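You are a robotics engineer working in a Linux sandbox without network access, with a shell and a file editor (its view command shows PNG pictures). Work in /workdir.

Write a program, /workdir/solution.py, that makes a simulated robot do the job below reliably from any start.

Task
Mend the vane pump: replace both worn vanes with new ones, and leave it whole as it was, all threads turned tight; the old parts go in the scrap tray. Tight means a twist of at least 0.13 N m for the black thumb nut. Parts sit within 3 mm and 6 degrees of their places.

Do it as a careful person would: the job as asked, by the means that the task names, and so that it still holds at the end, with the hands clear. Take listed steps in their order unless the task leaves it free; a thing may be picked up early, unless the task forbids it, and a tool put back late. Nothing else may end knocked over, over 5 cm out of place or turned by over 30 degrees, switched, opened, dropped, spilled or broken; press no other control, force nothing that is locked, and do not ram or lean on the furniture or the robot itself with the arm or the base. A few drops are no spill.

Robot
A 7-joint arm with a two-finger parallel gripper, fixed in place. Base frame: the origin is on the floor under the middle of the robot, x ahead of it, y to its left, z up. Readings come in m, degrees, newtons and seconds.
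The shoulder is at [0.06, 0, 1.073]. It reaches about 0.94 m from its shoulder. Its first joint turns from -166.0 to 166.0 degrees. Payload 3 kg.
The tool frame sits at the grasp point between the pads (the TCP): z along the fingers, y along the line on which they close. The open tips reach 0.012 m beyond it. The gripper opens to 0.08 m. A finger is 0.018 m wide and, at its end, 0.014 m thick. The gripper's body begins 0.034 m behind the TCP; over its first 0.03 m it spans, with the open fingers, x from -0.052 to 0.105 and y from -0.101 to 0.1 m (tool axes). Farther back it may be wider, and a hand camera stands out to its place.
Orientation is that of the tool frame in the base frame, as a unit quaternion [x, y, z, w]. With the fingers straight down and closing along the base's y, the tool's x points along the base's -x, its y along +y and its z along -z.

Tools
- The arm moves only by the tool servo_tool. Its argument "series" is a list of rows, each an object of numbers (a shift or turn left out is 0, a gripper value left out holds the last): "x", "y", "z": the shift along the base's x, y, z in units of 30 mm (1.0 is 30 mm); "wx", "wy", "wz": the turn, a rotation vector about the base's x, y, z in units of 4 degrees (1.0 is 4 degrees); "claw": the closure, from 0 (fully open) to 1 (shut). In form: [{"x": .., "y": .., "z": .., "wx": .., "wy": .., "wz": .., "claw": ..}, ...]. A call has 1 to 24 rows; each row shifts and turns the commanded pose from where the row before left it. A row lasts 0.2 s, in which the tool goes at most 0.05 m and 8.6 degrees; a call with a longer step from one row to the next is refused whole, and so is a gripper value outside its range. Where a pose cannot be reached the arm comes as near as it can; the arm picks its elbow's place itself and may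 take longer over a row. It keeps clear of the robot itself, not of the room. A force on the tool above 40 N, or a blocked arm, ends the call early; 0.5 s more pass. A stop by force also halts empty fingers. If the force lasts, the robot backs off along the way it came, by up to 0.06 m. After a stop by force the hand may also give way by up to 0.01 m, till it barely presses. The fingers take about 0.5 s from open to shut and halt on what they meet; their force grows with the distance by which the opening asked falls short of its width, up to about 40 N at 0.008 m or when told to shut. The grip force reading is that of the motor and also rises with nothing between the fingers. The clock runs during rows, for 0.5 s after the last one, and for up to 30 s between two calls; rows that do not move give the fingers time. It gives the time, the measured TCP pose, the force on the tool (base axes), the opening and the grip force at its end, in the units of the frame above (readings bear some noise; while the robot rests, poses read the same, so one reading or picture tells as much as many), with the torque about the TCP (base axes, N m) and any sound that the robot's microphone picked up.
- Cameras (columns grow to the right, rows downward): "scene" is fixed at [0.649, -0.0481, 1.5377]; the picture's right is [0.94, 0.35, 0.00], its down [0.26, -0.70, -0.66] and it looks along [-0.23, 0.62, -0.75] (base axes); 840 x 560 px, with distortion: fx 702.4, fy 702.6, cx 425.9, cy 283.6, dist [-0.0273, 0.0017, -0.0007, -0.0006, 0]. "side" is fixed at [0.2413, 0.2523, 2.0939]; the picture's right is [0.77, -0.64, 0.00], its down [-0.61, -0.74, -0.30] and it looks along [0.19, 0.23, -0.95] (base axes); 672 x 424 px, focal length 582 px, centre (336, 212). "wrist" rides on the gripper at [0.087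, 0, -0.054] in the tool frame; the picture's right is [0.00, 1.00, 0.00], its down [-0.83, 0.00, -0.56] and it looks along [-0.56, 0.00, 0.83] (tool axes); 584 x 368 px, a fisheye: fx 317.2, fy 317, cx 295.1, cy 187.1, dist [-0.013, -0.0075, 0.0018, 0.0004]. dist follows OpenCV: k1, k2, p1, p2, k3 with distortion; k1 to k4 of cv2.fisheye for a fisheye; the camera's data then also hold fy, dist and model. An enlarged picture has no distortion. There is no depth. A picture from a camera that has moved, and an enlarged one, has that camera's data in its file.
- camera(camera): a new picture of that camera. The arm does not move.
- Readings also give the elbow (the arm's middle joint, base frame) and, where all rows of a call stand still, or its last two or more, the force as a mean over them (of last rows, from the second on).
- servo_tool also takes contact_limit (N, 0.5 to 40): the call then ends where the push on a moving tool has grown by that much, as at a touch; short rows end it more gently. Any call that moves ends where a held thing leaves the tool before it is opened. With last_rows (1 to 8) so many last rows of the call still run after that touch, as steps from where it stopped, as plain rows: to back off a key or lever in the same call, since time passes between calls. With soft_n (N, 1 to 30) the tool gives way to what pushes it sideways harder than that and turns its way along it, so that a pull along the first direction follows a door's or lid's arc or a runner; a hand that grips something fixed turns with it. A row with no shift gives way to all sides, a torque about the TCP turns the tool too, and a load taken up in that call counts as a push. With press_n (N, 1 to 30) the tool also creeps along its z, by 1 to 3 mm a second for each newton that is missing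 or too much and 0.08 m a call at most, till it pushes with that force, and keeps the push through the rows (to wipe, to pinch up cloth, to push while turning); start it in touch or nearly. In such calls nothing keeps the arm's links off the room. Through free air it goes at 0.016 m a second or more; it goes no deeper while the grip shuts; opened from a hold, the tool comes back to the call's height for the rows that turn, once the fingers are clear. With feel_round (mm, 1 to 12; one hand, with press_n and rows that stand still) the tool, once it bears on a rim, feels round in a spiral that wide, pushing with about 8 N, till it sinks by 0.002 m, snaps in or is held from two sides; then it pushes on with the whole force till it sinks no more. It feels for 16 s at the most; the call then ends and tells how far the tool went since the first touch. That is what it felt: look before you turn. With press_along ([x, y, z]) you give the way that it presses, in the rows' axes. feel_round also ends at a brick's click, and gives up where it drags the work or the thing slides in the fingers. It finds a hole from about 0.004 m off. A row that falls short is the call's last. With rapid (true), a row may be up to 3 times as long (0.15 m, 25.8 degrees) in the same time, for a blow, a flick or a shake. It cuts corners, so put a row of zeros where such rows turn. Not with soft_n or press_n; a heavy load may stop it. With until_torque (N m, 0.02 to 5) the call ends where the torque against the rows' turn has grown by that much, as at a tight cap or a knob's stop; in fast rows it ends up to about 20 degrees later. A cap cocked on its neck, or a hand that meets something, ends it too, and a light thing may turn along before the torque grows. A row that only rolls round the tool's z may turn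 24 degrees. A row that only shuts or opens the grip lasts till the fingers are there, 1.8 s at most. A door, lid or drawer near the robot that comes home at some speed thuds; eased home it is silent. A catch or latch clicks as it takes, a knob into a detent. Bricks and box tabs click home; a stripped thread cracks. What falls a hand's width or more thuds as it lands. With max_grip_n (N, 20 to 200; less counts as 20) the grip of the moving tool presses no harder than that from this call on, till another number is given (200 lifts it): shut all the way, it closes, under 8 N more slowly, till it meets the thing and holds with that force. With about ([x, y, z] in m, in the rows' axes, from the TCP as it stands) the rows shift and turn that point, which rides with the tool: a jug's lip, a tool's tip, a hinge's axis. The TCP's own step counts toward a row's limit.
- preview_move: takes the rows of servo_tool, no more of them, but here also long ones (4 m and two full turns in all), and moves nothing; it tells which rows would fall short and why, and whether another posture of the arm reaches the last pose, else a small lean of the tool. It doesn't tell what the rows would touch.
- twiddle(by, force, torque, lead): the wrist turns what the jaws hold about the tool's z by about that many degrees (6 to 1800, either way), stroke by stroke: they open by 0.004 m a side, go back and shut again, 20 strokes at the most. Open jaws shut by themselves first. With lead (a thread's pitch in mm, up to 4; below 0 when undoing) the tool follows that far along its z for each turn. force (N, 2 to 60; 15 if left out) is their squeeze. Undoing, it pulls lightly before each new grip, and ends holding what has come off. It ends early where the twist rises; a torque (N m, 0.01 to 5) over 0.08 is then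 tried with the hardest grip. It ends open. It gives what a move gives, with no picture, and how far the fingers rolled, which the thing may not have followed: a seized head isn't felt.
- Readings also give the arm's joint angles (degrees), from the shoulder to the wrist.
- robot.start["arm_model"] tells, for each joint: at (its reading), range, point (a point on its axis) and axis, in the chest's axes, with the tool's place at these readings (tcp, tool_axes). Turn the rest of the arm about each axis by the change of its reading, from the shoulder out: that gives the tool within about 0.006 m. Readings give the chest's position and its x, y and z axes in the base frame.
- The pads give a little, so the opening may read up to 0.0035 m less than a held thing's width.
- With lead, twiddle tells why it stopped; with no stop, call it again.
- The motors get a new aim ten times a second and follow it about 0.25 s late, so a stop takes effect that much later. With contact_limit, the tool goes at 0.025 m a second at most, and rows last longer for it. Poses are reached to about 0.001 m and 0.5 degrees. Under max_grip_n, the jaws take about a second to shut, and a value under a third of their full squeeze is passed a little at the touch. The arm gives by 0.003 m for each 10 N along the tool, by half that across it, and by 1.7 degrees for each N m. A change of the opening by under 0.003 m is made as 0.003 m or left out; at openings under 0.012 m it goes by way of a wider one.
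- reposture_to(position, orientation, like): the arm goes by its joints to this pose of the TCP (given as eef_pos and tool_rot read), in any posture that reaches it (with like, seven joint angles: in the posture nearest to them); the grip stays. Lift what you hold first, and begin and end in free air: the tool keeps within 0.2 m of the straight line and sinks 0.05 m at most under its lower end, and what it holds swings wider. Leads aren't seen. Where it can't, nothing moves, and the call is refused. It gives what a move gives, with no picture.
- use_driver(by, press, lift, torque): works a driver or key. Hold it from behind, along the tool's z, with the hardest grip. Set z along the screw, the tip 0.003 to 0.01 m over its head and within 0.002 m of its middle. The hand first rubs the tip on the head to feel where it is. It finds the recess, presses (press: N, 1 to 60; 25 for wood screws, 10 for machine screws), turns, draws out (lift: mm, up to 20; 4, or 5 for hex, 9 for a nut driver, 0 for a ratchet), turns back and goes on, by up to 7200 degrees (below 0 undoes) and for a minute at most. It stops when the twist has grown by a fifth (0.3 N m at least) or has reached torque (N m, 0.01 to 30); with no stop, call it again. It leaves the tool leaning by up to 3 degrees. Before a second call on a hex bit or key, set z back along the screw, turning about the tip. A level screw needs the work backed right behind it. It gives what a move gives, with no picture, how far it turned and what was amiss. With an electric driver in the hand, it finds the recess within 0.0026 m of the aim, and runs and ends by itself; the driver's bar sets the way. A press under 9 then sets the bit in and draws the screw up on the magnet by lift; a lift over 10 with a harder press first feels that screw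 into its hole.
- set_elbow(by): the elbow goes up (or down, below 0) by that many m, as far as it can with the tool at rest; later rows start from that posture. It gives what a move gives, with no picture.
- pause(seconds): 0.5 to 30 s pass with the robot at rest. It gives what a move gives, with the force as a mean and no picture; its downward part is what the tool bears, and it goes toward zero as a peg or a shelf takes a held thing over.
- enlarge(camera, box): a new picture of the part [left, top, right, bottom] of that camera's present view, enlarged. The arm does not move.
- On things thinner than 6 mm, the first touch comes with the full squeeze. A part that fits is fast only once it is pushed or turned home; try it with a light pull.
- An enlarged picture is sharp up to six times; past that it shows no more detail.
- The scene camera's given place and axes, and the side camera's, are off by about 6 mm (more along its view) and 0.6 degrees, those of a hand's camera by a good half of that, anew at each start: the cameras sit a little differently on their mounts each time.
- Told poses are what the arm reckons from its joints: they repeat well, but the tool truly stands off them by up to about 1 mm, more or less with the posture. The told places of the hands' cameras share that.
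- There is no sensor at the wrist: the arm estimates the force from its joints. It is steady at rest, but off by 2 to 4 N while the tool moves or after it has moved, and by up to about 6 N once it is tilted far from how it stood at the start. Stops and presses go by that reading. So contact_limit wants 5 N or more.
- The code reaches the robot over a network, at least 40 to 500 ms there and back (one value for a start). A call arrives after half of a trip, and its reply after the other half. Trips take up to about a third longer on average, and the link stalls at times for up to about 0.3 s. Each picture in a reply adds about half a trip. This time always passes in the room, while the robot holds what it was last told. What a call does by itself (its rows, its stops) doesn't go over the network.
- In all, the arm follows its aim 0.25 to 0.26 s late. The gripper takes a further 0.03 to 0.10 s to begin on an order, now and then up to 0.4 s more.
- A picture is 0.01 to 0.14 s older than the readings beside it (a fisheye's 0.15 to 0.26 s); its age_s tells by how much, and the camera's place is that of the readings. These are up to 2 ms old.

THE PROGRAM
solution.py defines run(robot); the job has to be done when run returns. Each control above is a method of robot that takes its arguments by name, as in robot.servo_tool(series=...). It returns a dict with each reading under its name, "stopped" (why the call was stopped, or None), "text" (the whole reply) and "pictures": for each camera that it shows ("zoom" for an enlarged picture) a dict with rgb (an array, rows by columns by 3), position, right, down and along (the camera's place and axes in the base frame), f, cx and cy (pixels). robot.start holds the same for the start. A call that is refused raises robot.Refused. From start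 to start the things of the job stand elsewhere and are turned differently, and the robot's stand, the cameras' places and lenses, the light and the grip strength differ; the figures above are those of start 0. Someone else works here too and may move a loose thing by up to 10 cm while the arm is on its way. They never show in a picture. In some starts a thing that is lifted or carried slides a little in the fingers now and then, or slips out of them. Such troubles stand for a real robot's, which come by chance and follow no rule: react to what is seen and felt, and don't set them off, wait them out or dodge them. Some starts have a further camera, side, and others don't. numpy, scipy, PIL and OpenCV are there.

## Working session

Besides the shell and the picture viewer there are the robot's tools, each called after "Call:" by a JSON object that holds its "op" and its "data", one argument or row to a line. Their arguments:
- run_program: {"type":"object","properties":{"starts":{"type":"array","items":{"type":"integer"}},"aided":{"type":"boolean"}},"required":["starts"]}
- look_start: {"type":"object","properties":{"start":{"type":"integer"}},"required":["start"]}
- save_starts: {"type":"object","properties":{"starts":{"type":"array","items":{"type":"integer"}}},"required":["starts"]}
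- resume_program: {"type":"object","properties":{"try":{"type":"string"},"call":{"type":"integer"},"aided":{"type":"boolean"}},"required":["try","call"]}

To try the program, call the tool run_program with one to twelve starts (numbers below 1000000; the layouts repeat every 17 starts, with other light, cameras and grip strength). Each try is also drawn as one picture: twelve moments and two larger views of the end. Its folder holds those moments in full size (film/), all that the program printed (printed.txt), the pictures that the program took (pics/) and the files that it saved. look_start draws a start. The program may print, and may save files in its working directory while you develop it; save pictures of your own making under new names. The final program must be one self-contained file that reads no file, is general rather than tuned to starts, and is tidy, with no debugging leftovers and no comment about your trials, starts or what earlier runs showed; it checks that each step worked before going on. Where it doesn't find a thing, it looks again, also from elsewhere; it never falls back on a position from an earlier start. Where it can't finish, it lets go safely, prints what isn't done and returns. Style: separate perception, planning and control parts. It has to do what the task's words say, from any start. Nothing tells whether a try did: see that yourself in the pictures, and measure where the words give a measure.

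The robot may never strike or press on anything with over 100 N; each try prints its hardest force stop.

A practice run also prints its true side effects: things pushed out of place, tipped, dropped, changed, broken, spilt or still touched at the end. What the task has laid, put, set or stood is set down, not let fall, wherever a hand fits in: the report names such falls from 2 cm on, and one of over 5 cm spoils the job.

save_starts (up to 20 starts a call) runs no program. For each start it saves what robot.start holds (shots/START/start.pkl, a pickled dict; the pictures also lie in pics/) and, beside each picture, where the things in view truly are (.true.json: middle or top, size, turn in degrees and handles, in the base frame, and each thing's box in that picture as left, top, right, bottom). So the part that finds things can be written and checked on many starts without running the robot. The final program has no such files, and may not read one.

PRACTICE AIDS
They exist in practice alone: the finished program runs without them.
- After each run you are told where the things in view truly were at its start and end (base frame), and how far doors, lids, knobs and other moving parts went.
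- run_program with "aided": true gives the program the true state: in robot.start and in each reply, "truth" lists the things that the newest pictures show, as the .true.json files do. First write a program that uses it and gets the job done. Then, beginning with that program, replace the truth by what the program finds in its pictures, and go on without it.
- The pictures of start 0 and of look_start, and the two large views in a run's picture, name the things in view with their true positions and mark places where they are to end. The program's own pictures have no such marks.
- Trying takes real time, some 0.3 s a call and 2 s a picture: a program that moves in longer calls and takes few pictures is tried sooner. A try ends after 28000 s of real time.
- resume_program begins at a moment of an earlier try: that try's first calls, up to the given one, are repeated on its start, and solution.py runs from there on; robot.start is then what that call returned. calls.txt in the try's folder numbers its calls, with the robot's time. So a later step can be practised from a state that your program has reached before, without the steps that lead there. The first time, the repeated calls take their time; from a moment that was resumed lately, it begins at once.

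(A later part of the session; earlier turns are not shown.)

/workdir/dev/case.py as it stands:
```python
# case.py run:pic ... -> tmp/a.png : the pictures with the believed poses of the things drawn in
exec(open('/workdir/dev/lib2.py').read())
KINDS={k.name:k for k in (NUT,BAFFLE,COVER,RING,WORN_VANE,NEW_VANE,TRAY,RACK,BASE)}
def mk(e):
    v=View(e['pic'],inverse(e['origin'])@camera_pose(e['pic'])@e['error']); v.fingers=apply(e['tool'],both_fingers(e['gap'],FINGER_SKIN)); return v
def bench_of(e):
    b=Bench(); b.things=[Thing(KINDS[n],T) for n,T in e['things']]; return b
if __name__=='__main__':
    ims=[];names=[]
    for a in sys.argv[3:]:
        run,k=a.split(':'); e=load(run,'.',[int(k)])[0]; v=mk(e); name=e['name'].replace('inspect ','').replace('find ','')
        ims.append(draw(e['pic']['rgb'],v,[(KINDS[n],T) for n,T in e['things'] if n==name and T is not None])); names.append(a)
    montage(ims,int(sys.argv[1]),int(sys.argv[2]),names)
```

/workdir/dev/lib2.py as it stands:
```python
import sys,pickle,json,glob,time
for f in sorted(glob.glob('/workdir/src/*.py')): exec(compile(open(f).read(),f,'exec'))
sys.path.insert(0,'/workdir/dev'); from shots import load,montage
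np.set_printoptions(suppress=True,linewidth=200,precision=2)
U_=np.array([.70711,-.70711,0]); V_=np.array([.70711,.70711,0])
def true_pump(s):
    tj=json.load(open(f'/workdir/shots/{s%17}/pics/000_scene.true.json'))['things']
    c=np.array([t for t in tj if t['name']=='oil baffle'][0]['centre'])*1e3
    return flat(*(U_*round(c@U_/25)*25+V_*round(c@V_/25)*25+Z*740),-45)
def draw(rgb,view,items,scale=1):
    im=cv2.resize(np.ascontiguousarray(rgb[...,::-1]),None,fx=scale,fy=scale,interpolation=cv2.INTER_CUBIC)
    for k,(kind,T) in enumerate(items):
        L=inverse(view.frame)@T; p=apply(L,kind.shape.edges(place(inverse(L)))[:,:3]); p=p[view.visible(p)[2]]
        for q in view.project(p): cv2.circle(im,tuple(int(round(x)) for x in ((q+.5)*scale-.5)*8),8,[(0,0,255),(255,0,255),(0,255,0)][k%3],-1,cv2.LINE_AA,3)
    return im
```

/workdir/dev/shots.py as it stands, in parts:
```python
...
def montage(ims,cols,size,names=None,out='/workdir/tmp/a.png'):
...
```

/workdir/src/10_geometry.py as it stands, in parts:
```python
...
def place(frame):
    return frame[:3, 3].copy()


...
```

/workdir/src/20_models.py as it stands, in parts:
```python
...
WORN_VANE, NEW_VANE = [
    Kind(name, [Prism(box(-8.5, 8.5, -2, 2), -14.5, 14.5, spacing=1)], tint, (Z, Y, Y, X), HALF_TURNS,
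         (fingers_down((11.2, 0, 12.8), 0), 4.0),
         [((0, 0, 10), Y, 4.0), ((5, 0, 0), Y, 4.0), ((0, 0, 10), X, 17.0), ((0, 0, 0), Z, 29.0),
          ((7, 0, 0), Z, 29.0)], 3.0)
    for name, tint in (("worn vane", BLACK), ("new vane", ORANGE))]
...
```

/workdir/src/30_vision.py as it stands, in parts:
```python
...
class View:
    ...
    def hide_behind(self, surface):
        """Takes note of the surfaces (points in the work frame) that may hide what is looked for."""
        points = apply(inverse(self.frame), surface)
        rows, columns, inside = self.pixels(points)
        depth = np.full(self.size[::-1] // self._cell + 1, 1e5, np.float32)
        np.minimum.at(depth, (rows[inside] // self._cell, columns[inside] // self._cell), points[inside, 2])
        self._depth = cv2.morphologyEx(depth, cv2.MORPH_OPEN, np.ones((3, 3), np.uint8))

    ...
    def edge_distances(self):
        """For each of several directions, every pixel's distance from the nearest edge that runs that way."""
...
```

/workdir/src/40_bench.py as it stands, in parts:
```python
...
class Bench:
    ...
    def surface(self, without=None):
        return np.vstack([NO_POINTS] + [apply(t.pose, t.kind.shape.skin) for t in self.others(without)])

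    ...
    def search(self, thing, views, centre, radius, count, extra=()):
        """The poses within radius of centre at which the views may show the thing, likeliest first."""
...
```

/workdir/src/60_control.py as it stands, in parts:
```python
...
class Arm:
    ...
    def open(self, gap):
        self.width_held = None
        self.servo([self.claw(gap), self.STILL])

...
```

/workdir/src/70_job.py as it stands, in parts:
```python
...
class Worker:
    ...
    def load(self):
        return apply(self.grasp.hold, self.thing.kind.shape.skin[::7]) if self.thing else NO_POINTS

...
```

Call:
{"op": "run_program", "data": {
  "starts": [39,40,47,48,50,36,51,52,54,55,58,63],
  "aided": true
}}

```text
start 39: the program ran to its end; ended at 1878 s after 768 calls; force stops 0; side effects: none; picture: runs/015_start39/film.png
truly, at the start (base frame, m): stator ring middle [0.336, 0.477, 0.771], turned -45.0 degrees; end cover middle [0.336, 0.477, 0.795], turned -45.0 degrees; oil baffle middle [0.336, 0.477, 0.801], turned -45.0 degrees; new vane middle [0.579, 0.333, 0.759], turned -45.0 degrees; new vane middle [0.616, 0.296, 0.759], turned -45.0 degrees; black thumb nut middle [0.306, 0.507, 0.808], turned -45.0 degrees; black thumb nut middle [0.366, 0.448, 0.808], turned -45.0 degrees; scrap tray top [0.136, 0.635, 0.744], turned -77.0 degrees; scrap tray middle [0.136, 0.635, 0.752], turned -77.0 degrees; vane pump leaflet middle [0.515, 0.629, 0.873], turned -60.0 degrees
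truly, at the end (base frame, m): stator ring middle [0.336, 0.478, 0.771], turned -45.0 degrees; end cover middle [0.336, 0.477, 0.795], turned -45.0 degrees; oil baffle middle [0.336, 0.477, 0.801], turned -46.0 degrees; black thumb nut middle [0.306, 0.507, 0.808], turned 14.0 degrees; black thumb nut middle [0.366, 0.448, 0.808], turned 40.0 degrees; worn vane middle [0.141, 0.615, 0.759], turned -45.0 degrees; worn vane middle [0.131, 0.653, 0.759], turned -45.0 degrees; scrap tray top [0.136, 0.635, 0.744], turned -77.0 degrees; vane pump leaflet middle [0.515, 0.629, 0.873], turned -60.0 degrees; scrap tray middle [0.136, 0.635, 0.752], turned -77.0 degrees
A thumb nut takes 0.13 N m.
A thumb nut takes 0.20 N m.
The pump is mended.

start 40: the program ran to its end; ended at 1427 s after 596 calls; force stops 0; side effects: none; picture: runs/015_start40/film.png
truly, at the start (base frame, m): stator ring middle [0.513, 0.371, 0.771], turned -45.0 degrees; end cover middle [0.513, 0.371, 0.795], turned -45.0 degrees; oil baffle middle [0.513, 0.371, 0.801], turned -45.0 degrees; new vane middle [0.756, 0.227, 0.759], turned -45.0 degrees; new vane middle [0.793, 0.19, 0.759], turned -45.0 degrees; black thumb nut middle [0.483, 0.401, 0.808], turned -45.0 degrees; black thumb nut middle [0.542, 0.342, 0.808], turned -45.0 degrees; scrap tray top [0.288, 0.527, 0.744], turned -70.0 degrees; scrap tray middle [0.288, 0.527, 0.752], turned -70.0 degrees
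truly, at the end (base frame, m): stator ring middle [0.513, 0.372, 0.771], turned -45.0 degrees; end cover middle [0.513, 0.372, 0.795], turned -45.0 degrees; oil baffle middle [0.513, 0.372, 0.801], turned -45.0 degrees; new vane middle [0.495, 0.372, 0.771], turned -45.0 degrees; new vane middle [0.514, 0.354, 0.771], turned 135.0 degrees; black thumb nut middle [0.483, 0.401, 0.808], turned 116.0 degrees; black thumb nut middle [0.542, 0.342, 0.808], turned 21.0 degrees; worn vane middle [0.283, 0.496, 0.746], turned -45.0 degrees; worn vane middle [0.284, 0.546, 0.759], turned -45.0 degrees; scrap tray top [0.288, 0.527, 0.744], turned -70.0 degrees; vane pump leaflet middle [0.69, 0.618, 0.873], turned -47.0 degrees; scrap tray middle [0.288, 0.527, 0.752], turned -70.0 degrees
A thumb nut takes 0.18 N m.
A thumb nut takes 0.19 N m.
The pump is mended.

start 47: the program ran to its end; ended at 1993 s after 756 calls; force stops 0; side effects: vp worn was dropped, not set down; picture: runs/015_start47/film.png
truly, at the start (base frame, m): stator ring middle [0.513, 0.513, 0.771], turned -45.0 degrees; end cover middle [0.513, 0.513, 0.795], turned -45.0 degrees; oil baffle middle [0.513, 0.513, 0.801], turned -45.0 degrees; new vane middle [0.756, 0.369, 0.759], turned -45.0 degrees; new vane middle [0.793, 0.332, 0.759], turned -45.0 degrees; black thumb nut middle [0.483, 0.542, 0.808], turned -45.0 degrees; black thumb nut middle [0.542, 0.483, 0.808], turned -45.0 degrees; scrap tray top [0.311, 0.638, 0.744], turned -82.0 degrees
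truly, at the end (base frame, m): stator ring middle [0.638, 0.307, 0.755], turned -45.0 degrees; end cover middle [0.484, 0.336, 0.749], turned -45.0 degrees; oil baffle middle [0.335, 0.498, 0.747], turned -45.0 degrees; new vane middle [0.756, 0.369, 0.759], turned -45.0 degrees; new vane middle [0.793, 0.332, 0.759], turned -45.0 degrees; black thumb nut middle [0.573, 0.413, 0.752], turned -28.0 degrees; black thumb nut middle [0.57, 0.35, 0.752], turned 78.0 degrees; worn vane middle [0.495, 0.514, 0.771], turned -45.0 degrees; worn vane middle [0.594, 0.449, 0.742], turned 49.0 degrees; scrap tray top [0.311, 0.638, 0.744], turned -82.0 degrees; scrap tray middle [0.311, 0.638, 0.752], turned -82.0 degrees; vane pump leaflet middle [0.634, 0.838, 0.873], turned -44.0 degrees
Trouble in the step 'put a worn vane in the scrap tray': the fingers missed it.
Trouble in the step 'put a worn vane in the scrap tray': the fingers missed it.
Not done: put a worn vane in the scrap tray; put a worn vane in the scrap tray; put a new vane in the rotor; p

start 48: the program ran to its end; ended at 1725 s after 735 calls; force stops 0; side effects: none; picture: runs/015_start48/film.png
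truly, at the start (base frame, m): stator ring middle [0.407, 0.407, 0.771], turned -45.0 degrees; end cover middle [0.407, 0.407, 0.795], turned -45.0 degrees; oil baffle middle [0.407, 0.407, 0.801], turned -45.0 degrees; new vane middle [0.65, 0.262, 0.759], turned -45.0 degrees; new vane middle [0.687, 0.226, 0.759], turned -45.0 degrees; black thumb nut middle [0.377, 0.436, 0.808], turned -45.0 degrees; black thumb nut middle [0.436, 0.377, 0.808], turned -45.0 degrees; scrap tray top [0.219, 0.524, 0.744], turned -20.0 degrees; scrap tray middle [0.219, 0.524, 0.752], turned -20.0 degrees
truly, at the end (base frame, m): stator ring middle [0.407, 0.406, 0.771], turned -45.0 degrees; end cover middle [0.407, 0.406, 0.795], turned -45.0 degrees; oil baffle middle [0.406, 0.406, 0.801], turned -45.0 degrees; new vane middle [0.39, 0.408, 0.771], turned -45.0 degrees; new vane middle [0.407, 0.389, 0.771], turned -45.0 degrees; black thumb nut middle [0.377, 0.436, 0.808], turned 88.0 degrees; black thumb nut middle [0.436, 0.377, 0.808], turned -94.0 degrees; worn vane middle [0.262, 0.526, 0.746], turned -83.0 degrees; worn vane middle [0.2, 0.529, 0.759], turned -45.0 degrees; scrap tray top [0.219, 0.524, 0.744], turned -20.0 degrees; scrap tray middle [0.219, 0.524, 0.752], turned -20.0 degrees; vane pump leaflet middle [0.503, 0.725, 0.873], turned -51.0 degrees
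A thumb nut takes 0.33 N m.
A thumb nut takes 0.28 N m.
The pump is mended.

start 50: the program ran to its end; ended at 1462 s after 587 calls; force stops 0; side effects: none; picture: runs/015_start50/film.png
truly, at the start (base frame, m): stator ring middle [0.442, 0.442, 0.771], turned -45.0 degrees; end cover middle [0.442, 0.442, 0.795], turned -45.0 degrees; oil baffle middle [0.442, 0.442, 0.801], turned -45.0 degrees; new vane middle [0.685, 0.298, 0.759], turned -45.0 degrees; new vane middle [0.722, 0.261, 0.759], turned -45.0 degrees; black thumb nut middle [0.412, 0.472, 0.808], turned -45.0 degrees; black thumb nut middle [0.472, 0.412, 0.808], turned -45.0 degrees; scrap tray top [0.313, 0.564, 0.744], turned -49.0 degrees
truly, at the end (base frame, m): stator ring middle [0.442, 0.442, 0.771], turned -45.0 degrees; end cover middle [0.442, 0.442, 0.795], turned -45.0 degrees; oil baffle middle [0.441, 0.442, 0.801], turned -45.0 degrees; new vane middle [0.443, 0.425, 0.771], turned -45.0 degrees; new vane middle [0.425, 0.443, 0.771], turned -45.0 degrees; black thumb nut middle [0.412, 0.472, 0.808], turned -140.0 degrees; black thumb nut middle [0.472, 0.412, 0.808], turned -145.0 degrees; worn vane middle [0.325, 0.55, 0.753], turned -167.0 degrees; worn vane middle [0.299, 0.578, 0.759], turned -45.0 degrees; scrap tray top [0.313, 0.564, 0.744], turned -49.0 degrees; vane pump leaflet middle [0.622, 0.601, 0.873], turned -30.0 degrees; scrap tray middle [0.313, 0.564, 0.752], turned -49.0 degrees
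A thumb nut takes 0.23 N m.
A thumb nut takes 0.17 N m.
The pump is mended.

start 36: the program ran to its end; ended at 1614 s after 658 calls; force stops 0; side effects: none; picture: runs/015_start36/film.png
truly, at the start (base frame, m): stator ring middle [0.548, 0.477, 0.771], turned -45.0 degrees; end cover middle [0.548, 0.477, 0.795], turned -45.0 degrees; oil baffle middle [0.548, 0.477, 0.801], turned -45.0 degrees; new vane middle [0.791, 0.333, 0.759], turned -45.0 degrees; new vane middle [0.828, 0.296, 0.759], turned -45.0 degrees; black thumb nut middle [0.518, 0.507, 0.808], turned -45.0 degrees; black thumb nut middle [0.578, 0.448, 0.808], turned -45.0 degrees; scrap tray top [0.299, 0.649, 0.744], turned -25.0 degrees
truly, at the end (base frame, m): stator ring middle [0.548, 0.477, 0.771], turned -45.0 degrees; end cover middle [0.548, 0.478, 0.795], turned -45.0 degrees; oil baffle middle [0.549, 0.477, 0.801], turned -45.0 degrees; new vane middle [0.531, 0.478, 0.771], turned 135.0 degrees; new vane middle [0.549, 0.46, 0.771], turned 135.0 degrees; black thumb nut middle [0.518, 0.507, 0.808], turned -146.0 degrees; black thumb nut middle [0.578, 0.448, 0.808], turned 86.0 degrees; worn vane middle [0.28, 0.658, 0.759], turned -45.0 degrees; worn vane middle [0.316, 0.642, 0.759], turned -45.0 degrees; scrap tray top [0.299, 0.649, 0.744], turned -25.0 degrees; vane pump leaflet middle [0.751, 0.649, 0.873], turned -59.0 degrees; scrap tray middle [0.299, 0.649, 0.752], turned -25.0 degrees
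A thumb nut takes 0.21 N m.
A thumb nut takes 0.24 N m.
The pump is mended.

start 51: the program ran to its end; ended at 1665 s after 657 calls; force stops 0; side effects: none; picture: runs/015_start51/film.png
truly, at the start (base frame, m): stator ring middle [0.477, 0.548, 0.771], turned -45.0 degrees; end cover middle [0.477, 0.548, 0.795], turned -45.0 degrees; oil baffle middle [0.477, 0.548, 0.801], turned -45.0 degrees; new vane middle [0.72, 0.404, 0.759], turned -45.0 degrees; new vane middle [0.757, 0.367, 0.759], turned -45.0 degrees; black thumb nut middle [0.447, 0.578, 0.808], turned -45.0 degrees; black thumb nut middle [0.507, 0.518, 0.808], turned -45.0 degrees; scrap tray top [0.322, 0.787, 0.744], turned -13.0 degrees
truly, at the end (base frame, m): stator ring middle [0.477, 0.548, 0.771], turned -45.0 degrees; end cover middle [0.477, 0.548, 0.795], turned -45.0 degrees; oil baffle middle [0.477, 0.549, 0.801], turned -45.0 degrees; new vane middle [0.46, 0.549, 0.771], turned -45.0 degrees; new vane middle [0.478, 0.531, 0.771], turned -45.0 degrees; black thumb nut middle [0.447, 0.578, 0.808], turned 55.0 degrees; black thumb nut middle [0.507, 0.518, 0.808], turned 57.0 degrees; worn vane middle [0.339, 0.769, 0.746], turned -103.0 degrees; worn vane middle [0.302, 0.792, 0.746], turned 165.0 degrees; scrap tray top [0.322, 0.787, 0.744], turned -13.0 degrees; vane pump leaflet middle [0.627, 0.842, 0.873], turned -44.0 degrees; scrap tray middle [0.322, 0.787, 0.752], turned -13.0 degrees
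A thumb nut takes 0.23 N m.
A thumb nut takes 0.18 N m.
The pump is mended.

start 52: the program ran to its end; ended at 1452 s after 560 calls; force stops 1, the hardest at 40 N; side effects: none; picture: runs/015_start52/film.png
truly, at the start (base frame, m): stator ring middle [0.477, 0.477, 0.771], turned -45.0 degrees; end cover middle [0.477, 0.477, 0.795], turned -45.0 degrees; oil baffle middle [0.477, 0.477, 0.801], turned -45.0 degrees; new vane middle [0.721, 0.333, 0.759], turned -45.0 degrees; new vane middle [0.757, 0.296, 0.759], turned -45.0 degrees; black thumb nut middle [0.448, 0.507, 0.808], turned -45.0 degrees; black thumb nut middle [0.507, 0.448, 0.808], turned -45.0 degrees; scrap tray top [0.341, 0.581, 0.744], turned -35.0 degrees
truly, at the end (base frame, m): stator ring middle [0.477, 0.477, 0.771], turned -45.0 degrees; end cover middle [0.434, 0.316, 0.748], turned 89.0 degrees; oil baffle middle [0.301, 0.464, 0.747], turned -45.0 degrees; new vane middle [0.478, 0.46, 0.771], turned -45.0 degrees; new vane middle [0.46, 0.478, 0.771], turned -45.0 degrees; black thumb nut middle [0.557, 0.338, 0.752], turned 78.0 degrees; black thumb nut middle [0.584, 0.278, 0.752], turned 87.0 degrees; worn vane middle [0.335, 0.609, 0.746], turned -45.0 degrees; worn vane middle [0.358, 0.571, 0.759], turned -45.0 degrees; scrap tray top [0.341, 0.581, 0.744], turned -35.0 degrees; scrap tray middle [0.341, 0.581, 0.752], turned -35.0 degrees; vane pump leaflet middle [0.615, 0.776, 0.873], turned -42.0 degrees
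Trouble in the step 'put the end cover back': it slipped out of the fingers.
Trouble in the step 'put the end cover back': the fingers missed it.
Not done: put the end cover back; put the oil baffle back; screw a thumb nut on tight; screw a thumb nut on ti

start 54: the program ran to its end; ended at 1624 s after 613 calls; force stops 0; side effects: none; picture: runs/015_start54/film.png
truly, at the start (base frame, m): stator ring middle [0.513, 0.513, 0.771], turned -45.0 degrees; end cover middle [0.513, 0.513, 0.795], turned -45.0 degrees; oil baffle middle [0.513, 0.513, 0.801], turned -45.0 degrees; new vane middle [0.756, 0.369, 0.759], turned -45.0 degrees; new vane middle [0.793, 0.332, 0.759], turned -45.0 degrees; black thumb nut middle [0.483, 0.542, 0.808], turned -45.0 degrees; black thumb nut middle [0.542, 0.483, 0.808], turned -45.0 degrees; scrap tray top [0.348, 0.715, 0.744], turned -24.0 degrees; scrap tray middle [0.348, 0.715, 0.752], turned -24.0 degrees
truly, at the end (base frame, m): stator ring middle [0.513, 0.513, 0.771], turned -45.0 degrees; end cover middle [0.513, 0.513, 0.795], turned -45.0 degrees; oil baffle middle [0.513, 0.513, 0.801], turned -45.0 degrees; new vane middle [0.514, 0.495, 0.771], turned 135.0 degrees; new vane middle [0.495, 0.514, 0.771], turned 135.0 degrees; black thumb nut middle [0.483, 0.542, 0.808], turned 126.0 degrees; black thumb nut middle [0.542, 0.483, 0.808], turned 145.0 degrees; worn vane middle [0.33, 0.724, 0.759], turned -45.0 degrees; worn vane middle [0.368, 0.707, 0.753], turned -123.0 degrees; scrap tray top [0.348, 0.715, 0.744], turned -24.0 degrees; vane pump leaflet middle [0.663, 0.759, 0.873], turned -39.0 degrees; scrap tray middle [0.348, 0.715, 0.752], turned -24.0 degrees
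A thumb nut takes 0.29 N m.
A thumb nut takes 0.23 N m.
The pump is mended.

start 55: the program ran to its end; ended at 1283 s after 508 calls; force stops 0; side effects: none; picture: runs/015_start55/film.png
truly, at the start (base frame, m): stator ring middle [0.477, 0.548, 0.771], turned -45.0 degrees; end cover middle [0.477, 0.548, 0.795], turned -45.0 degrees; oil baffle middle [0.477, 0.548, 0.801], turned -45.0 degrees; new vane middle [0.72, 0.404, 0.759], turned -45.0 degrees; new vane middle [0.757, 0.367, 0.759], turned -45.0 degrees; black thumb nut middle [0.447, 0.578, 0.808], turned -45.0 degrees; black thumb nut middle [0.507, 0.518, 0.808], turned -45.0 degrees; scrap tray top [0.324, 0.739, 0.744], turned -39.0 degrees
truly, at the end (base frame, m): stator ring middle [0.477, 0.548, 0.771], turned -45.0 degrees; end cover middle [0.478, 0.548, 0.795], turned -45.0 degrees; oil baffle middle [0.478, 0.549, 0.801], turned -45.0 degrees; new vane middle [0.46, 0.549, 0.771], turned -45.0 degrees; new vane middle [0.478, 0.531, 0.771], turned 135.0 degrees; black thumb nut middle [0.447, 0.578, 0.808], turned 15.0 degrees; black thumb nut middle [0.507, 0.518, 0.808], turned 47.0 degrees; worn vane middle [0.312, 0.753, 0.753], turned 46.0 degrees; worn vane middle [0.341, 0.729, 0.759], turned -45.0 degrees; scrap tray top [0.324, 0.739, 0.744], turned -39.0 degrees; vane pump leaflet middle [0.674, 0.75, 0.873], turned -45.0 degrees; scrap tray middle [0.324, 0.739, 0.752], turned -39.0 degrees
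A thumb nut takes 0.29 N m.
A thumb nut takes 0.26 N m.
The pump is mended.

start 58: the program ran to its end; ended at 1316 s after 556 calls; force stops 0; side effects: none; picture: runs/015_start58/film.png
truly, at the start (base frame, m): stator ring middle [0.548, 0.477, 0.771], turned -45.0 degrees; end cover middle [0.548, 0.477, 0.795], turned -45.0 degrees; oil baffle middle [0.548, 0.477, 0.801], turned -45.0 degrees; new vane middle [0.791, 0.333, 0.759], turned -45.0 degrees; new vane middle [0.828, 0.296, 0.759], turned -45.0 degrees; black thumb nut middle [0.518, 0.507, 0.808], turned -45.0 degrees; black thumb nut middle [0.578, 0.448, 0.808], turned -45.0 degrees; scrap tray top [0.347, 0.615, 0.744], turned -14.0 degrees; scrap tray middle [0.347, 0.615, 0.752], turned -14.0 degrees
truly, at the end (base frame, m): stator ring middle [0.548, 0.477, 0.771], turned -45.0 degrees; end cover middle [0.548, 0.478, 0.795], turned -45.0 degrees; oil baffle middle [0.548, 0.478, 0.801], turned -45.0 degrees; new vane middle [0.549, 0.46, 0.771], turned 135.0 degrees; new vane middle [0.531, 0.478, 0.771], turned 135.0 degrees; black thumb nut middle [0.518, 0.507, 0.808], turned -119.0 degrees; black thumb nut middle [0.578, 0.448, 0.808], turned -61.0 degrees; worn vane middle [0.328, 0.618, 0.759], turned -45.0 degrees; worn vane middle [0.366, 0.611, 0.759], turned -45.0 degrees; scrap tray top [0.347, 0.615, 0.744], turned -14.0 degrees; vane pump leaflet middle [0.678, 0.688, 0.873], turned -44.0 degrees; scrap tray middle [0.347, 0.615, 0.752], turned -14.0 degrees
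A thumb nut takes 0.22 N m.
A thumb nut takes 0.23 N m.
The pump is mended.

start 63: the program ran to its end; ended at 1640 s after 647 calls; force stops 0; side effects: none; picture: runs/015_start63/film.png
truly, at the start (base frame, m): stator ring middle [0.371, 0.513, 0.771], turned -45.0 degrees; end cover middle [0.371, 0.513, 0.795], turned -45.0 degrees; oil baffle middle [0.371, 0.513, 0.801], turned -45.0 degrees; new vane middle [0.614, 0.369, 0.759], turned -45.0 degrees; new vane middle [0.651, 0.332, 0.759], turned -45.0 degrees; black thumb nut middle [0.341, 0.542, 0.808], turned -45.0 degrees; black thumb nut middle [0.401, 0.483, 0.808], turned -45.0 degrees; scrap tray top [0.188, 0.678, 0.744], turned -24.0 degrees
truly, at the end (base frame, m): 
A thumb nut takes 0.23 N m.
A thumb nut takes 0.24 N m.
The pump is mended.
```

```bash
cd /workdir; python dev/brief.py 015_start47 015_start52 | cut -c1-2200; grep -c SABOTAGE runs/015_*/log.txt; grep -c DRAG runs/015_*/log.txt
```

```text
===== 015_start47
take a thumb nut off t=215.0 #72 | first: ! it slipped out of the fingers.
   I 0.79 [113,-28,12] z[0,0,-1.0] e2 p16 
take the oil baffle off t=340.9 #115 | first: ! it slipped out of the fingers.
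   I 0.85 [-74,-84,11] z[-0.06,-0.1,0.99] e2 p20 | PICK h-0 z[0.13,0.1,-0.99] w46.0 o66.0 | PUT z[0.07,0,-1.0] -> [-115,-135,7] z[0,0,1.0] 
put a worn vane in the scrap tray t=449.2 #160 | first: ! it slipped out of the fingers.
   I 0.53 [-37,50,18] z[-0.49,-0.5,0.71] e61 p28 | I 0.34 [-6,-62,11] z[-1.0,0,0.0] e51 p30 | I 0.35 [26,48,2] z[0,-1.0,-0.06] e-1 p34 | I 0.72 [-230,-54,12] z[0,0,1.0] e1 p36 | DRAG worn vane [-36.4,49.8,44.7] h=-8 z=[0,0,-1.0] by [0,40,0.0] | I 0.50 [-39,38,27] z[0.26,0.62,-0.74] e-1 p40 | I 0.45 [-40,39,28] z[-0.33,-0.51,0.8] e-1 p42 | I 0.26 [-55,18,23] z[-0.18,-0.95,-0.25] e43 p46 | I 0.42 [-35,56,10] z[0.95,0.16,-0.26] e-1 p48 | I 0.70 [-230,-54,12] z[0,0,1.0] e1 p50 | DRAG worn vane [-39.3,36.8,54.9] h=-121 z=[0,0,-1.0] by [-10,39.0,0.0] | I 0.40 [36,54,2] z[-0.99,-0.06,0.09] e-1 p54 | I 0.38 [28,54,2] z[-1.0,0,-0.0] e-1 p56 | I 0.42 [-44,39,26] z[0.55,0.44,-0.71] e-1 p60 | I 0.44 [42,45,22] z[0.73,-0.69,0.02] e-1 p62 | I 0.36 [62,-25,23] z[0.34,-0.7,0.62] e42 p66 | I 0.70 [-230,-54,12] z[0,0,1.0] e0 p68 | PICK h47 z[-0.02,-0.05,-1.0] w29.0 o39.0 | ! the fingers missed it. | I 0.50 [33,51,19] z[-0.12,-0.54,0.83] e-1 p70 | I 0.48 [-43,56,13] z[0.99,-0.13,0.11] e67 p74 | I 0.36 [-46,56,12] z[-1.0,0.09,-0.03] e-1 p76 | I 0.72 [-230,-53,12] z[0,0,1.0] e0 p78 | PICK h-95 z[0.1,-0.02,-1.0] w17.0 o27.0 | ! the fingers missed it. | I 0.65 [35,52,20] z[0.51,-0.37,0.77] e-1 p80 ...
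===== 015_start52
take a thumb nut off t=92.9 #35 | first: ! it slipped out of the fingers.
   I 0.86 [42,0,74] z[0,0,1.0] e1 p16 | PICK h0 z[0,0,-1.0] w22.0 o42.0 | PUT z[0,0,-1.0] -> [155,-75,12] z[0,0,1.0] 
take a thumb nut off t=268.8 #94 | first: ! it slipped out of the fingers.
   I 0.90 [155,-42,12] z[0,0,1.0] e1 p20 
put a worn vane in the scrap tray t=515.8 #194 | first: ! it slipped out of the fingers.
   I 0.77 [-192,-7,8] z[-0.06,-0.99,-0.14] e2 p36 | I 0.70 [-171,-22,12] z[0,0,1.0] e1 p38 
put a new vane in the rotor t=622.9 #241 | first: ! it slipped out of the fingers.
   I 0.91 [108,18,14] z[0,0,1.0] e1 p48 | PICK h0 z[0,0,-1.0] w4.0 o24.0 | I 0.75 [-13,-11,30] z[0,0,1.0] e1 p50 
put the stator ring back t=705.2 #275 | first: ! it slipped out of the fingers.
   I 0.90 [-6,-7,68] z[-0.34,0.04,0.94] e2 p56 | PICK h7 z[0.34,-0.04,-0.94] w59.2 o79.2 | I 0.86 [0,0,31] z[0,0,1.0] e0 p58 
put the end cover back t=799.1 #314 | first: ! it slipped out of the fingers.
   I 0.88 [-10,-86,17] z[-0.03,-0.26,0.97] e2 p66 | DRAG end cover [-6.7,-85.4,37.5] h=2 z=[0,0,-1.0] by [0,-40,0.0] | I 0.76 [-9,-89,15] z[-0.01,-0.18,0.98] e2 p68 | DRAG end cover [-0.5,-90.3,35.9] h=-6 z=[0.1,-0.01,-0.99] by [10,-39.0,0.0] | I 0.91 [-6,-107,12] z[0.01,-0.11,0.99] e1 p70 | PICK h27 z[-0.01,0.11,-0.99] w59.2 o79.2 | I 0.63 [0,0,45] z[0,0,-1.0] e10 p72 | PICK h0 z[0.79,0,-0.62] w18.0 o38.0 | PUT z[-0.88,0,-0.47] -> [75,-155,50] z[-0.91,0,0.41] | I 0.91 [118,-148,7] z[-0.05,-0.3,-0.95] e2 p76 | I 0.66 [155,-75,12] z[0,0,1.0] e1 p78 | PICK h-120 z[0,0,-1.0] w22.0 o42.0 | PUT z[0,0,-1.0] -> [215,-64,11] z[0,0,1.0] | SABOTAGE thumb nut row 6/9 | ! it slipped out of the fingers. | I 0.92 [118,-148,8] z[-0.05,-0.3,-0.95] e2 p80 | DRAG end cover [111.3,-150.3,35.4] h=20 z=[-0.2,-0.07,-0.98]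 by [0,40,0.0] | I 0.69 [118,-146,6] z[-0.02,-0.26,-0.97] e2 p82 | DRAG end cover [113.1,-152.8,33.0] h=-120 z=[-0.05,-0.09,-0.99] by [20,-35.0,0.0] | I 0.92 [136,-178,8] z[-0.05,-0.29,-0.96] e1 p84 | DRAG end cover [137.9,-180.7,36.5] h=-19 z=[0.29,-0.1,-0.95] by [-35.0,-20,0.0] | I 0.91 [136,-178,8] z[-0.05,-0.29,-0.96] e1 p86 | DRAG end cover [130.4,-183.6,35.4] h=-125 z=[-0.06,-0.09,-0.99] by [-20,35.0,0.0] | I 0.96 [116,-146,8] z[-0.05,-0.29,-0.96] e1 p88 | DRAG end cover [109.4,-150,34.8] h=-153 z=[-0.18,-0.1,-0.98] by [0,40,0.0] | I 0.61 [117,-143,17] z[0.06,0.28,0.96] e10 p90 ...
runs/015_start36/log.txt:7
runs/015_start39/log.txt:7
runs/015_start40/log.txt:7
runs/015_start47/log.txt:3
runs/015_start48/log.txt:7
runs/015_start50/log.txt:4
runs/015_start51/log.txt:7
runs/015_start52/log.txt:7
runs/015_start54/log.txt:6
runs/015_start55/log.txt:2
runs/015_start58/log.txt:3
runs/015_start63/log.txt:7
runs/015_start36/log.txt:0
runs/015_start39/log.txt:3
runs/015_start40/log.txt:1
runs/015_start47/log.txt:8
runs/015_start48/log.txt:5
runs/015_start50/log.txt:2
runs/015_start51/log.txt:0
runs/015_start52/log.txt:13
runs/015_start54/log.txt:1
runs/015_start55/log.txt:0
runs/015_start58/log.txt:0
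runs/015_start63/log.txt:3
```

```bash
cd /workdir && python dev/case.py 4 380 015_start47:27 015_start47:28 015_start47:39 015_start47:40 015_start52:71 015_start52:72 015_start52:75 015_start52:76; grep -v '^    ' runs/015_start52/log.txt | sed -n '/end cover back/,$p' | head -30 | cut -c1-220; grep -n 'force stop\|stopped' runs/015_start52/log.txt | grep -v 'contact' | cut -c1-300 | head
```

```text
 STEP put the end cover back t=799.1 #314
  INSPECT end cover 0.92 [94.9, -144.8, 9.0] h=1 z=[-0.0, -0.0, 1.0] TRUE err [1.4, -0.2, 0.1] yaw 1 tilt 0 cpu 0.5 pic 60
  PICK end cover [94.9, -144.8, 13.5] h=1 z=[0.0, 0.0, -1.0] w=59.2 o=79.2 back=0.0 cost=0.8 fit=True
  FEEL from [-0.6, -0.3, 66.6] h=0 z=[-0.0, 0.0, -1.0]
  FEEL to [-0.8, -0.5, 58.9] h=0 z=[-0.0, 0.0, -1.0]
  RELEASE [-0.3, -0.5, 54.2] h=0 z=[0.0, -0.0, 1.0]
  SEARCH end cover r25 [([-0.0, -0.0, 45.0], 0.67)] cpu 2.9 pic 62
  INSPECT end cover 0.67 [-0.1, -0.3, 45.2] h=0 z=[-0.0, 0.0, -1.0] TRUE err [1.2, 0.0, -9.8] yaw 0 tilt 0 cpu 3.4 pic 62
  PICK end cover [-44.7, -0.4, 60.5] h=0 z=[0.87, 0.0, -0.5] w=18.0 o=38.0 back=0.0 cost=3.6 fit=False
  PUT [130.6, -145.0, 79.6] h=-0 z=[-0.87, -0.0, -0.5] thing [95.3, -145.0, 48.7] h=-180 z=[-0.87, -0.0, 0.5]
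  SABOTAGE end cover row 9/21
Trouble in the step 'put the end cover back': it slipped out of the fingers.
  RELEASE [56.6, -81.2, 81.6] h=-0 z=[-0.92, -0.0, -0.38]
  SEARCH end cover r135 [([-9.0, -85.0, 18.0], 0.83)] cpu 2.8 pic 64
  SEARCH end cover r25 [([-10.0, -86.0, 17.0], 0.88)] cpu 2.6 pic 66
  INSPECT end cover 0.88 [-9.7, -85.5, 17.1] h=28 z=[-0.03, -0.26, 0.97] TRUE err [1.5, -0.3, 0.1] yaw 28 tilt 15 cpu 3.1 pic 66
  DRAG end cover [-6.7, -85.4, 37.5] h=2 z=[0.0, 0.0, -1.0] by [-0.0, -40.0, 0.0]
  SEARCH end cover r25 [([-9.0, -89.0, 15.0], 0.76)] cpu 2.9 pic 68
  INSPECT end cover 0.76 [-8.8, -89.4, 14.7] h=27 z=[-0.01, -0.18, 0.98] TRUE err [1.7, -0.6, 1.7] yaw 27 tilt 8 cpu 3.4 pic 68
  DRAG end cover [-0.5, -90.3, 35.9] h=-6 z=[0.1, -0.01, -0.99] by [10.0, -39.0, 0.0]
  SEARCH end cover r25 [([-6.0, -107.0, 12.0], 0.91)] cpu 2.8 pic 70
  INSPECT end cover 0.91 [-5.7, -107.2, 12.1] h=27 z=[0.01, -0.11, 0.99] TRUE err [1.2, 0.6, 0.2] yaw 27 tilt 6 cpu 3.3 pic 70
  PICK end cover [-5.7, -107.7, 18.1] h=27 z=[-0.01, 0.11, -0.99] w=59.2 o=79.2 back=0.0 cost=1.4 fit=True
  FEEL from [0.1, 0.4, 67.7] h=0 z=[-0.01, -0.0, -1.0]
  FEEL to [0.0, -0.3, 60.4] h=0 z=[0.02, 0.01, -1.0]
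  RELEASE [-0.1, -0.3, 54.7] h=0 z=[-0.02, -0.01, 1.0]
  SEARCH end cover r25 [([-0.0, -0.0, 45.0], 0.63)] cpu 2.6 pic 72
  INSPECT end cover 0.63 [-0.2, -0.2, 44.8] h=0 z=[-0.0, 0.0, -1.0] TRUE err [1.2, 0.1, -10.1] yaw 0 tilt 0 cpu 3.1 pic 72
  SLOW to_mat 3.4
  PICK end cover [-44.5, -0.4, 61.2] h=0 z=[0.79, 0.0, -0.62] w=18.0 o=38.0 back=0.0 cost=3.5 fit=False
351:    #269 servo_4 t=693.6 [-24.6, -11.9, 43.0] h=-0 z=[0.0, 0.01, -1.0] F=[0.5, -0.1, 0.4] T=-0.03 gap=3.2 q=[45, 38, 5, 109, -7, 32, -79] {'press_n': 6, 'feel_round': 2} the tool went since the first touch: [-0.0003, -0.0006, 0.0] stopped in row 4: it sank and bears again, or is held from two si
432:    #330 servo_4 t=842.7 [-0.8, -0.5, 58.9] h=0 z=[-0.0, 0.0, -1.0] F=[2.0, 0.7, -0.9] T=-0.09 gap=58.7 q=[32, 39, 16, 107, -17, 35, -75] {'press_n': 8, 'feel_round': 2} the tool went since the first touch: [-0.0003, -0.0004, -0.0002] stopped in row 4: it sank and bears again, or is held from tw
502:    #380 servo_4 t=978.7 [0.0, -0.3, 60.4] h=0 z=[0.02, 0.01, -1.0] F=[-0.1, -1.1, 1.0] T=-0.1 gap=58.3 q=[26, 40, 23, 106, -27, 37, -69] {'press_n': 8, 'feel_round': 2} the tool went since the first touch: [-0.0003, -0.0004, -0.0068] stopped in row 4: it sank and bears again, or is held from tw
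```

View /workdir/tmp/a.png

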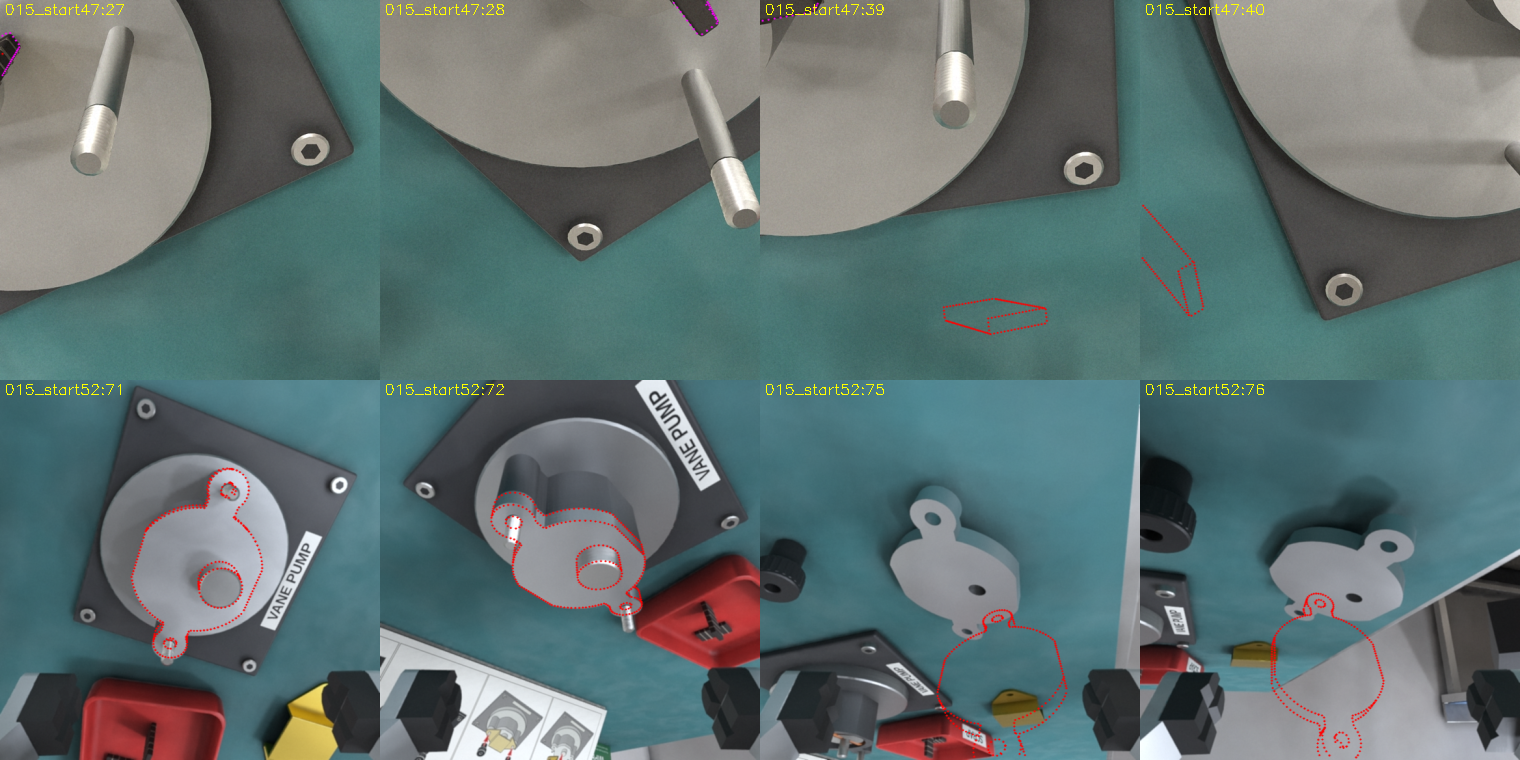

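```bash
cd /workdir && grep -h 'INSPECT end cover' runs/015_*/log.txt | awk '$7 ~ /5[45]/ || $7 ~ /4[45]/' | cut -c1-130 | head -30; cat > /tmp/fp.py <<'E'
import sys; A=sys.argv[1:]; sys.argv=['x']; __name__='x'
exec(open('/workdir/dev/case.py').read())
ims=[];names=[]
for a,c in (('015_start47:28',(-37,50,18)),('015_start47:80',(35,52,20))):
    run,k=a.split(':'); k=int(k); L=load(run,'.',[k-1,k]); e=L[-1]; b=bench_of(e)
    th=[t for t in b.things if t.kind is WORN_VANE][0]; views=[mk(x) for x in L]
    for v in views: v.hide_behind(np.vstack([b.surface(th),v.fingers]))
    f=b.search(th,views,np.array(c,float),25,2); print([(place(x).round(),round(s,2)) for x,s in f])
    for x,v in zip(L,views):
        ims.append(draw(x['pic']['rgb'],v,[(WORN_VANE,f[0][0])])); names.append(a)
        ed=(v.edge_distances.min(axis=0)==0); im=np.dstack([255*ed.astype(np.uint8)]*3); ims.append(draw(im,v,[(WORN_VANE,f[0][0])])); names.append('')
montage(ims,4,380,names)
E
python /tmp/fp.py
```

```text
  INSPECT end cover 0.74 [-0.0, 0.2, 54.8] h=0 z=[0.0, -0.0, 1.0] TRUE err [-0.6, 0.1, -0.1] yaw -0 tilt 0 cpu 3.0 pic 86
  INSPECT end cover 0.64 [-0.4, 0.3, 54.8] h=0 z=[-0.0, -0.0, 1.0] TRUE err [-0.6, -1.0, 0.9] yaw 0 tilt 0 cpu 3.4 pic 74
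  INSPECT end cover 0.75 [0.1, 0.3, 54.9] h=0 z=[0.0, -0.0, 1.0] TRUE err [1.1, 0.3, 0.3] yaw -0 tilt 0 cpu 0.5 pic 78
  INSPECT end cover 0.80 [0.5, 0.0, 54.8] h=-0 z=[0.0, -0.0, 1.0] TRUE err [-0.5, -1.2, -0.0] yaw -0 tilt 0 cpu 0.5 pic 104
  INSPECT end cover 0.78 [0.3, 0.2, 55.2] h=0 z=[-0.0, -0.0, 1.0] TRUE err [-0.6, -1.1, 0.3] yaw -0 tilt 0 cpu 0.5 pic 64
  INSPECT end cover 0.72 [-0.1, -0.2, 45.1] h=0 z=[0.0, 0.0, -1.0] TRUE err [0.1, -0.8, -9.9] yaw -0 tilt 0 cpu 3.3 pic 86
  INSPECT end cover 0.67 [-0.1, -0.0, 45.2] h=0 z=[0.0, 0.0, -1.0] TRUE err [0.1, -0.7, -9.8] yaw -0 tilt 0 cpu 2.9 pic 88
  INSPECT end cover 0.66 [-0.1, 0.1, 55.0] h=-0 z=[-0.0, -0.0, 1.0] TRUE err [0.1, -0.5, 0.0] yaw -0 tilt 0 cpu 3.0 pic 90
  INSPECT end cover 0.67 [-0.1, -0.3, 45.2] h=0 z=[-0.0, 0.0, -1.0] TRUE err [1.2, 0.0, -9.8] yaw 0 tilt 0 cpu 3.4 pic 62
  INSPECT end cover 0.63 [-0.2, -0.2, 44.8] h=0 z=[-0.0, 0.0, -1.0] TRUE err [1.2, 0.1, -10.1] yaw 0 tilt 0 cpu 3.1 pic 72
  INSPECT end cover 0.72 [-0.1, -0.3, 44.8] h=-0 z=[-0.0, 0.0, -1.0] TRUE err [0.9, 0.8, -9.7] yaw -0 tilt 0 cpu 3.8 pic 70
  INSPECT end cover 0.67 [-0.1, 0.1, 54.9] h=0 z=[0.0, 0.0, 1.0] TRUE err [0.9, -0.2, 0.4] yaw -0 tilt 0 cpu 3.2 pic 72
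  INSPECT end cover 0.76 [0.2, 0.4, 55.2] h=-0 z=[0.0, -0.0, 1.0] TRUE err [0.9, 0.1, 0.3] yaw -0 tilt 0 cpu 0.5 pic 58
  INSPECT end cover 0.73 [0.1, 0.3, 55.0] h=-0 z=[0.0, -0.0, 1.0] TRUE err [0.0, -1.2, -0.2] yaw 0 tilt 0 cpu 0.5 pic 56
  INSPECT end cover 0.64 [-0.2, -0.0, 54.8] h=0 z=[0.0, -0.0, 1.0]  cpu 3.4 pic 92
[(array([-39.,  48.,  22.]), 0.56), (array([-34.,  52.,   4.]), 0.33)]
[(array([30., 53., 19.]), 0.62)]
```

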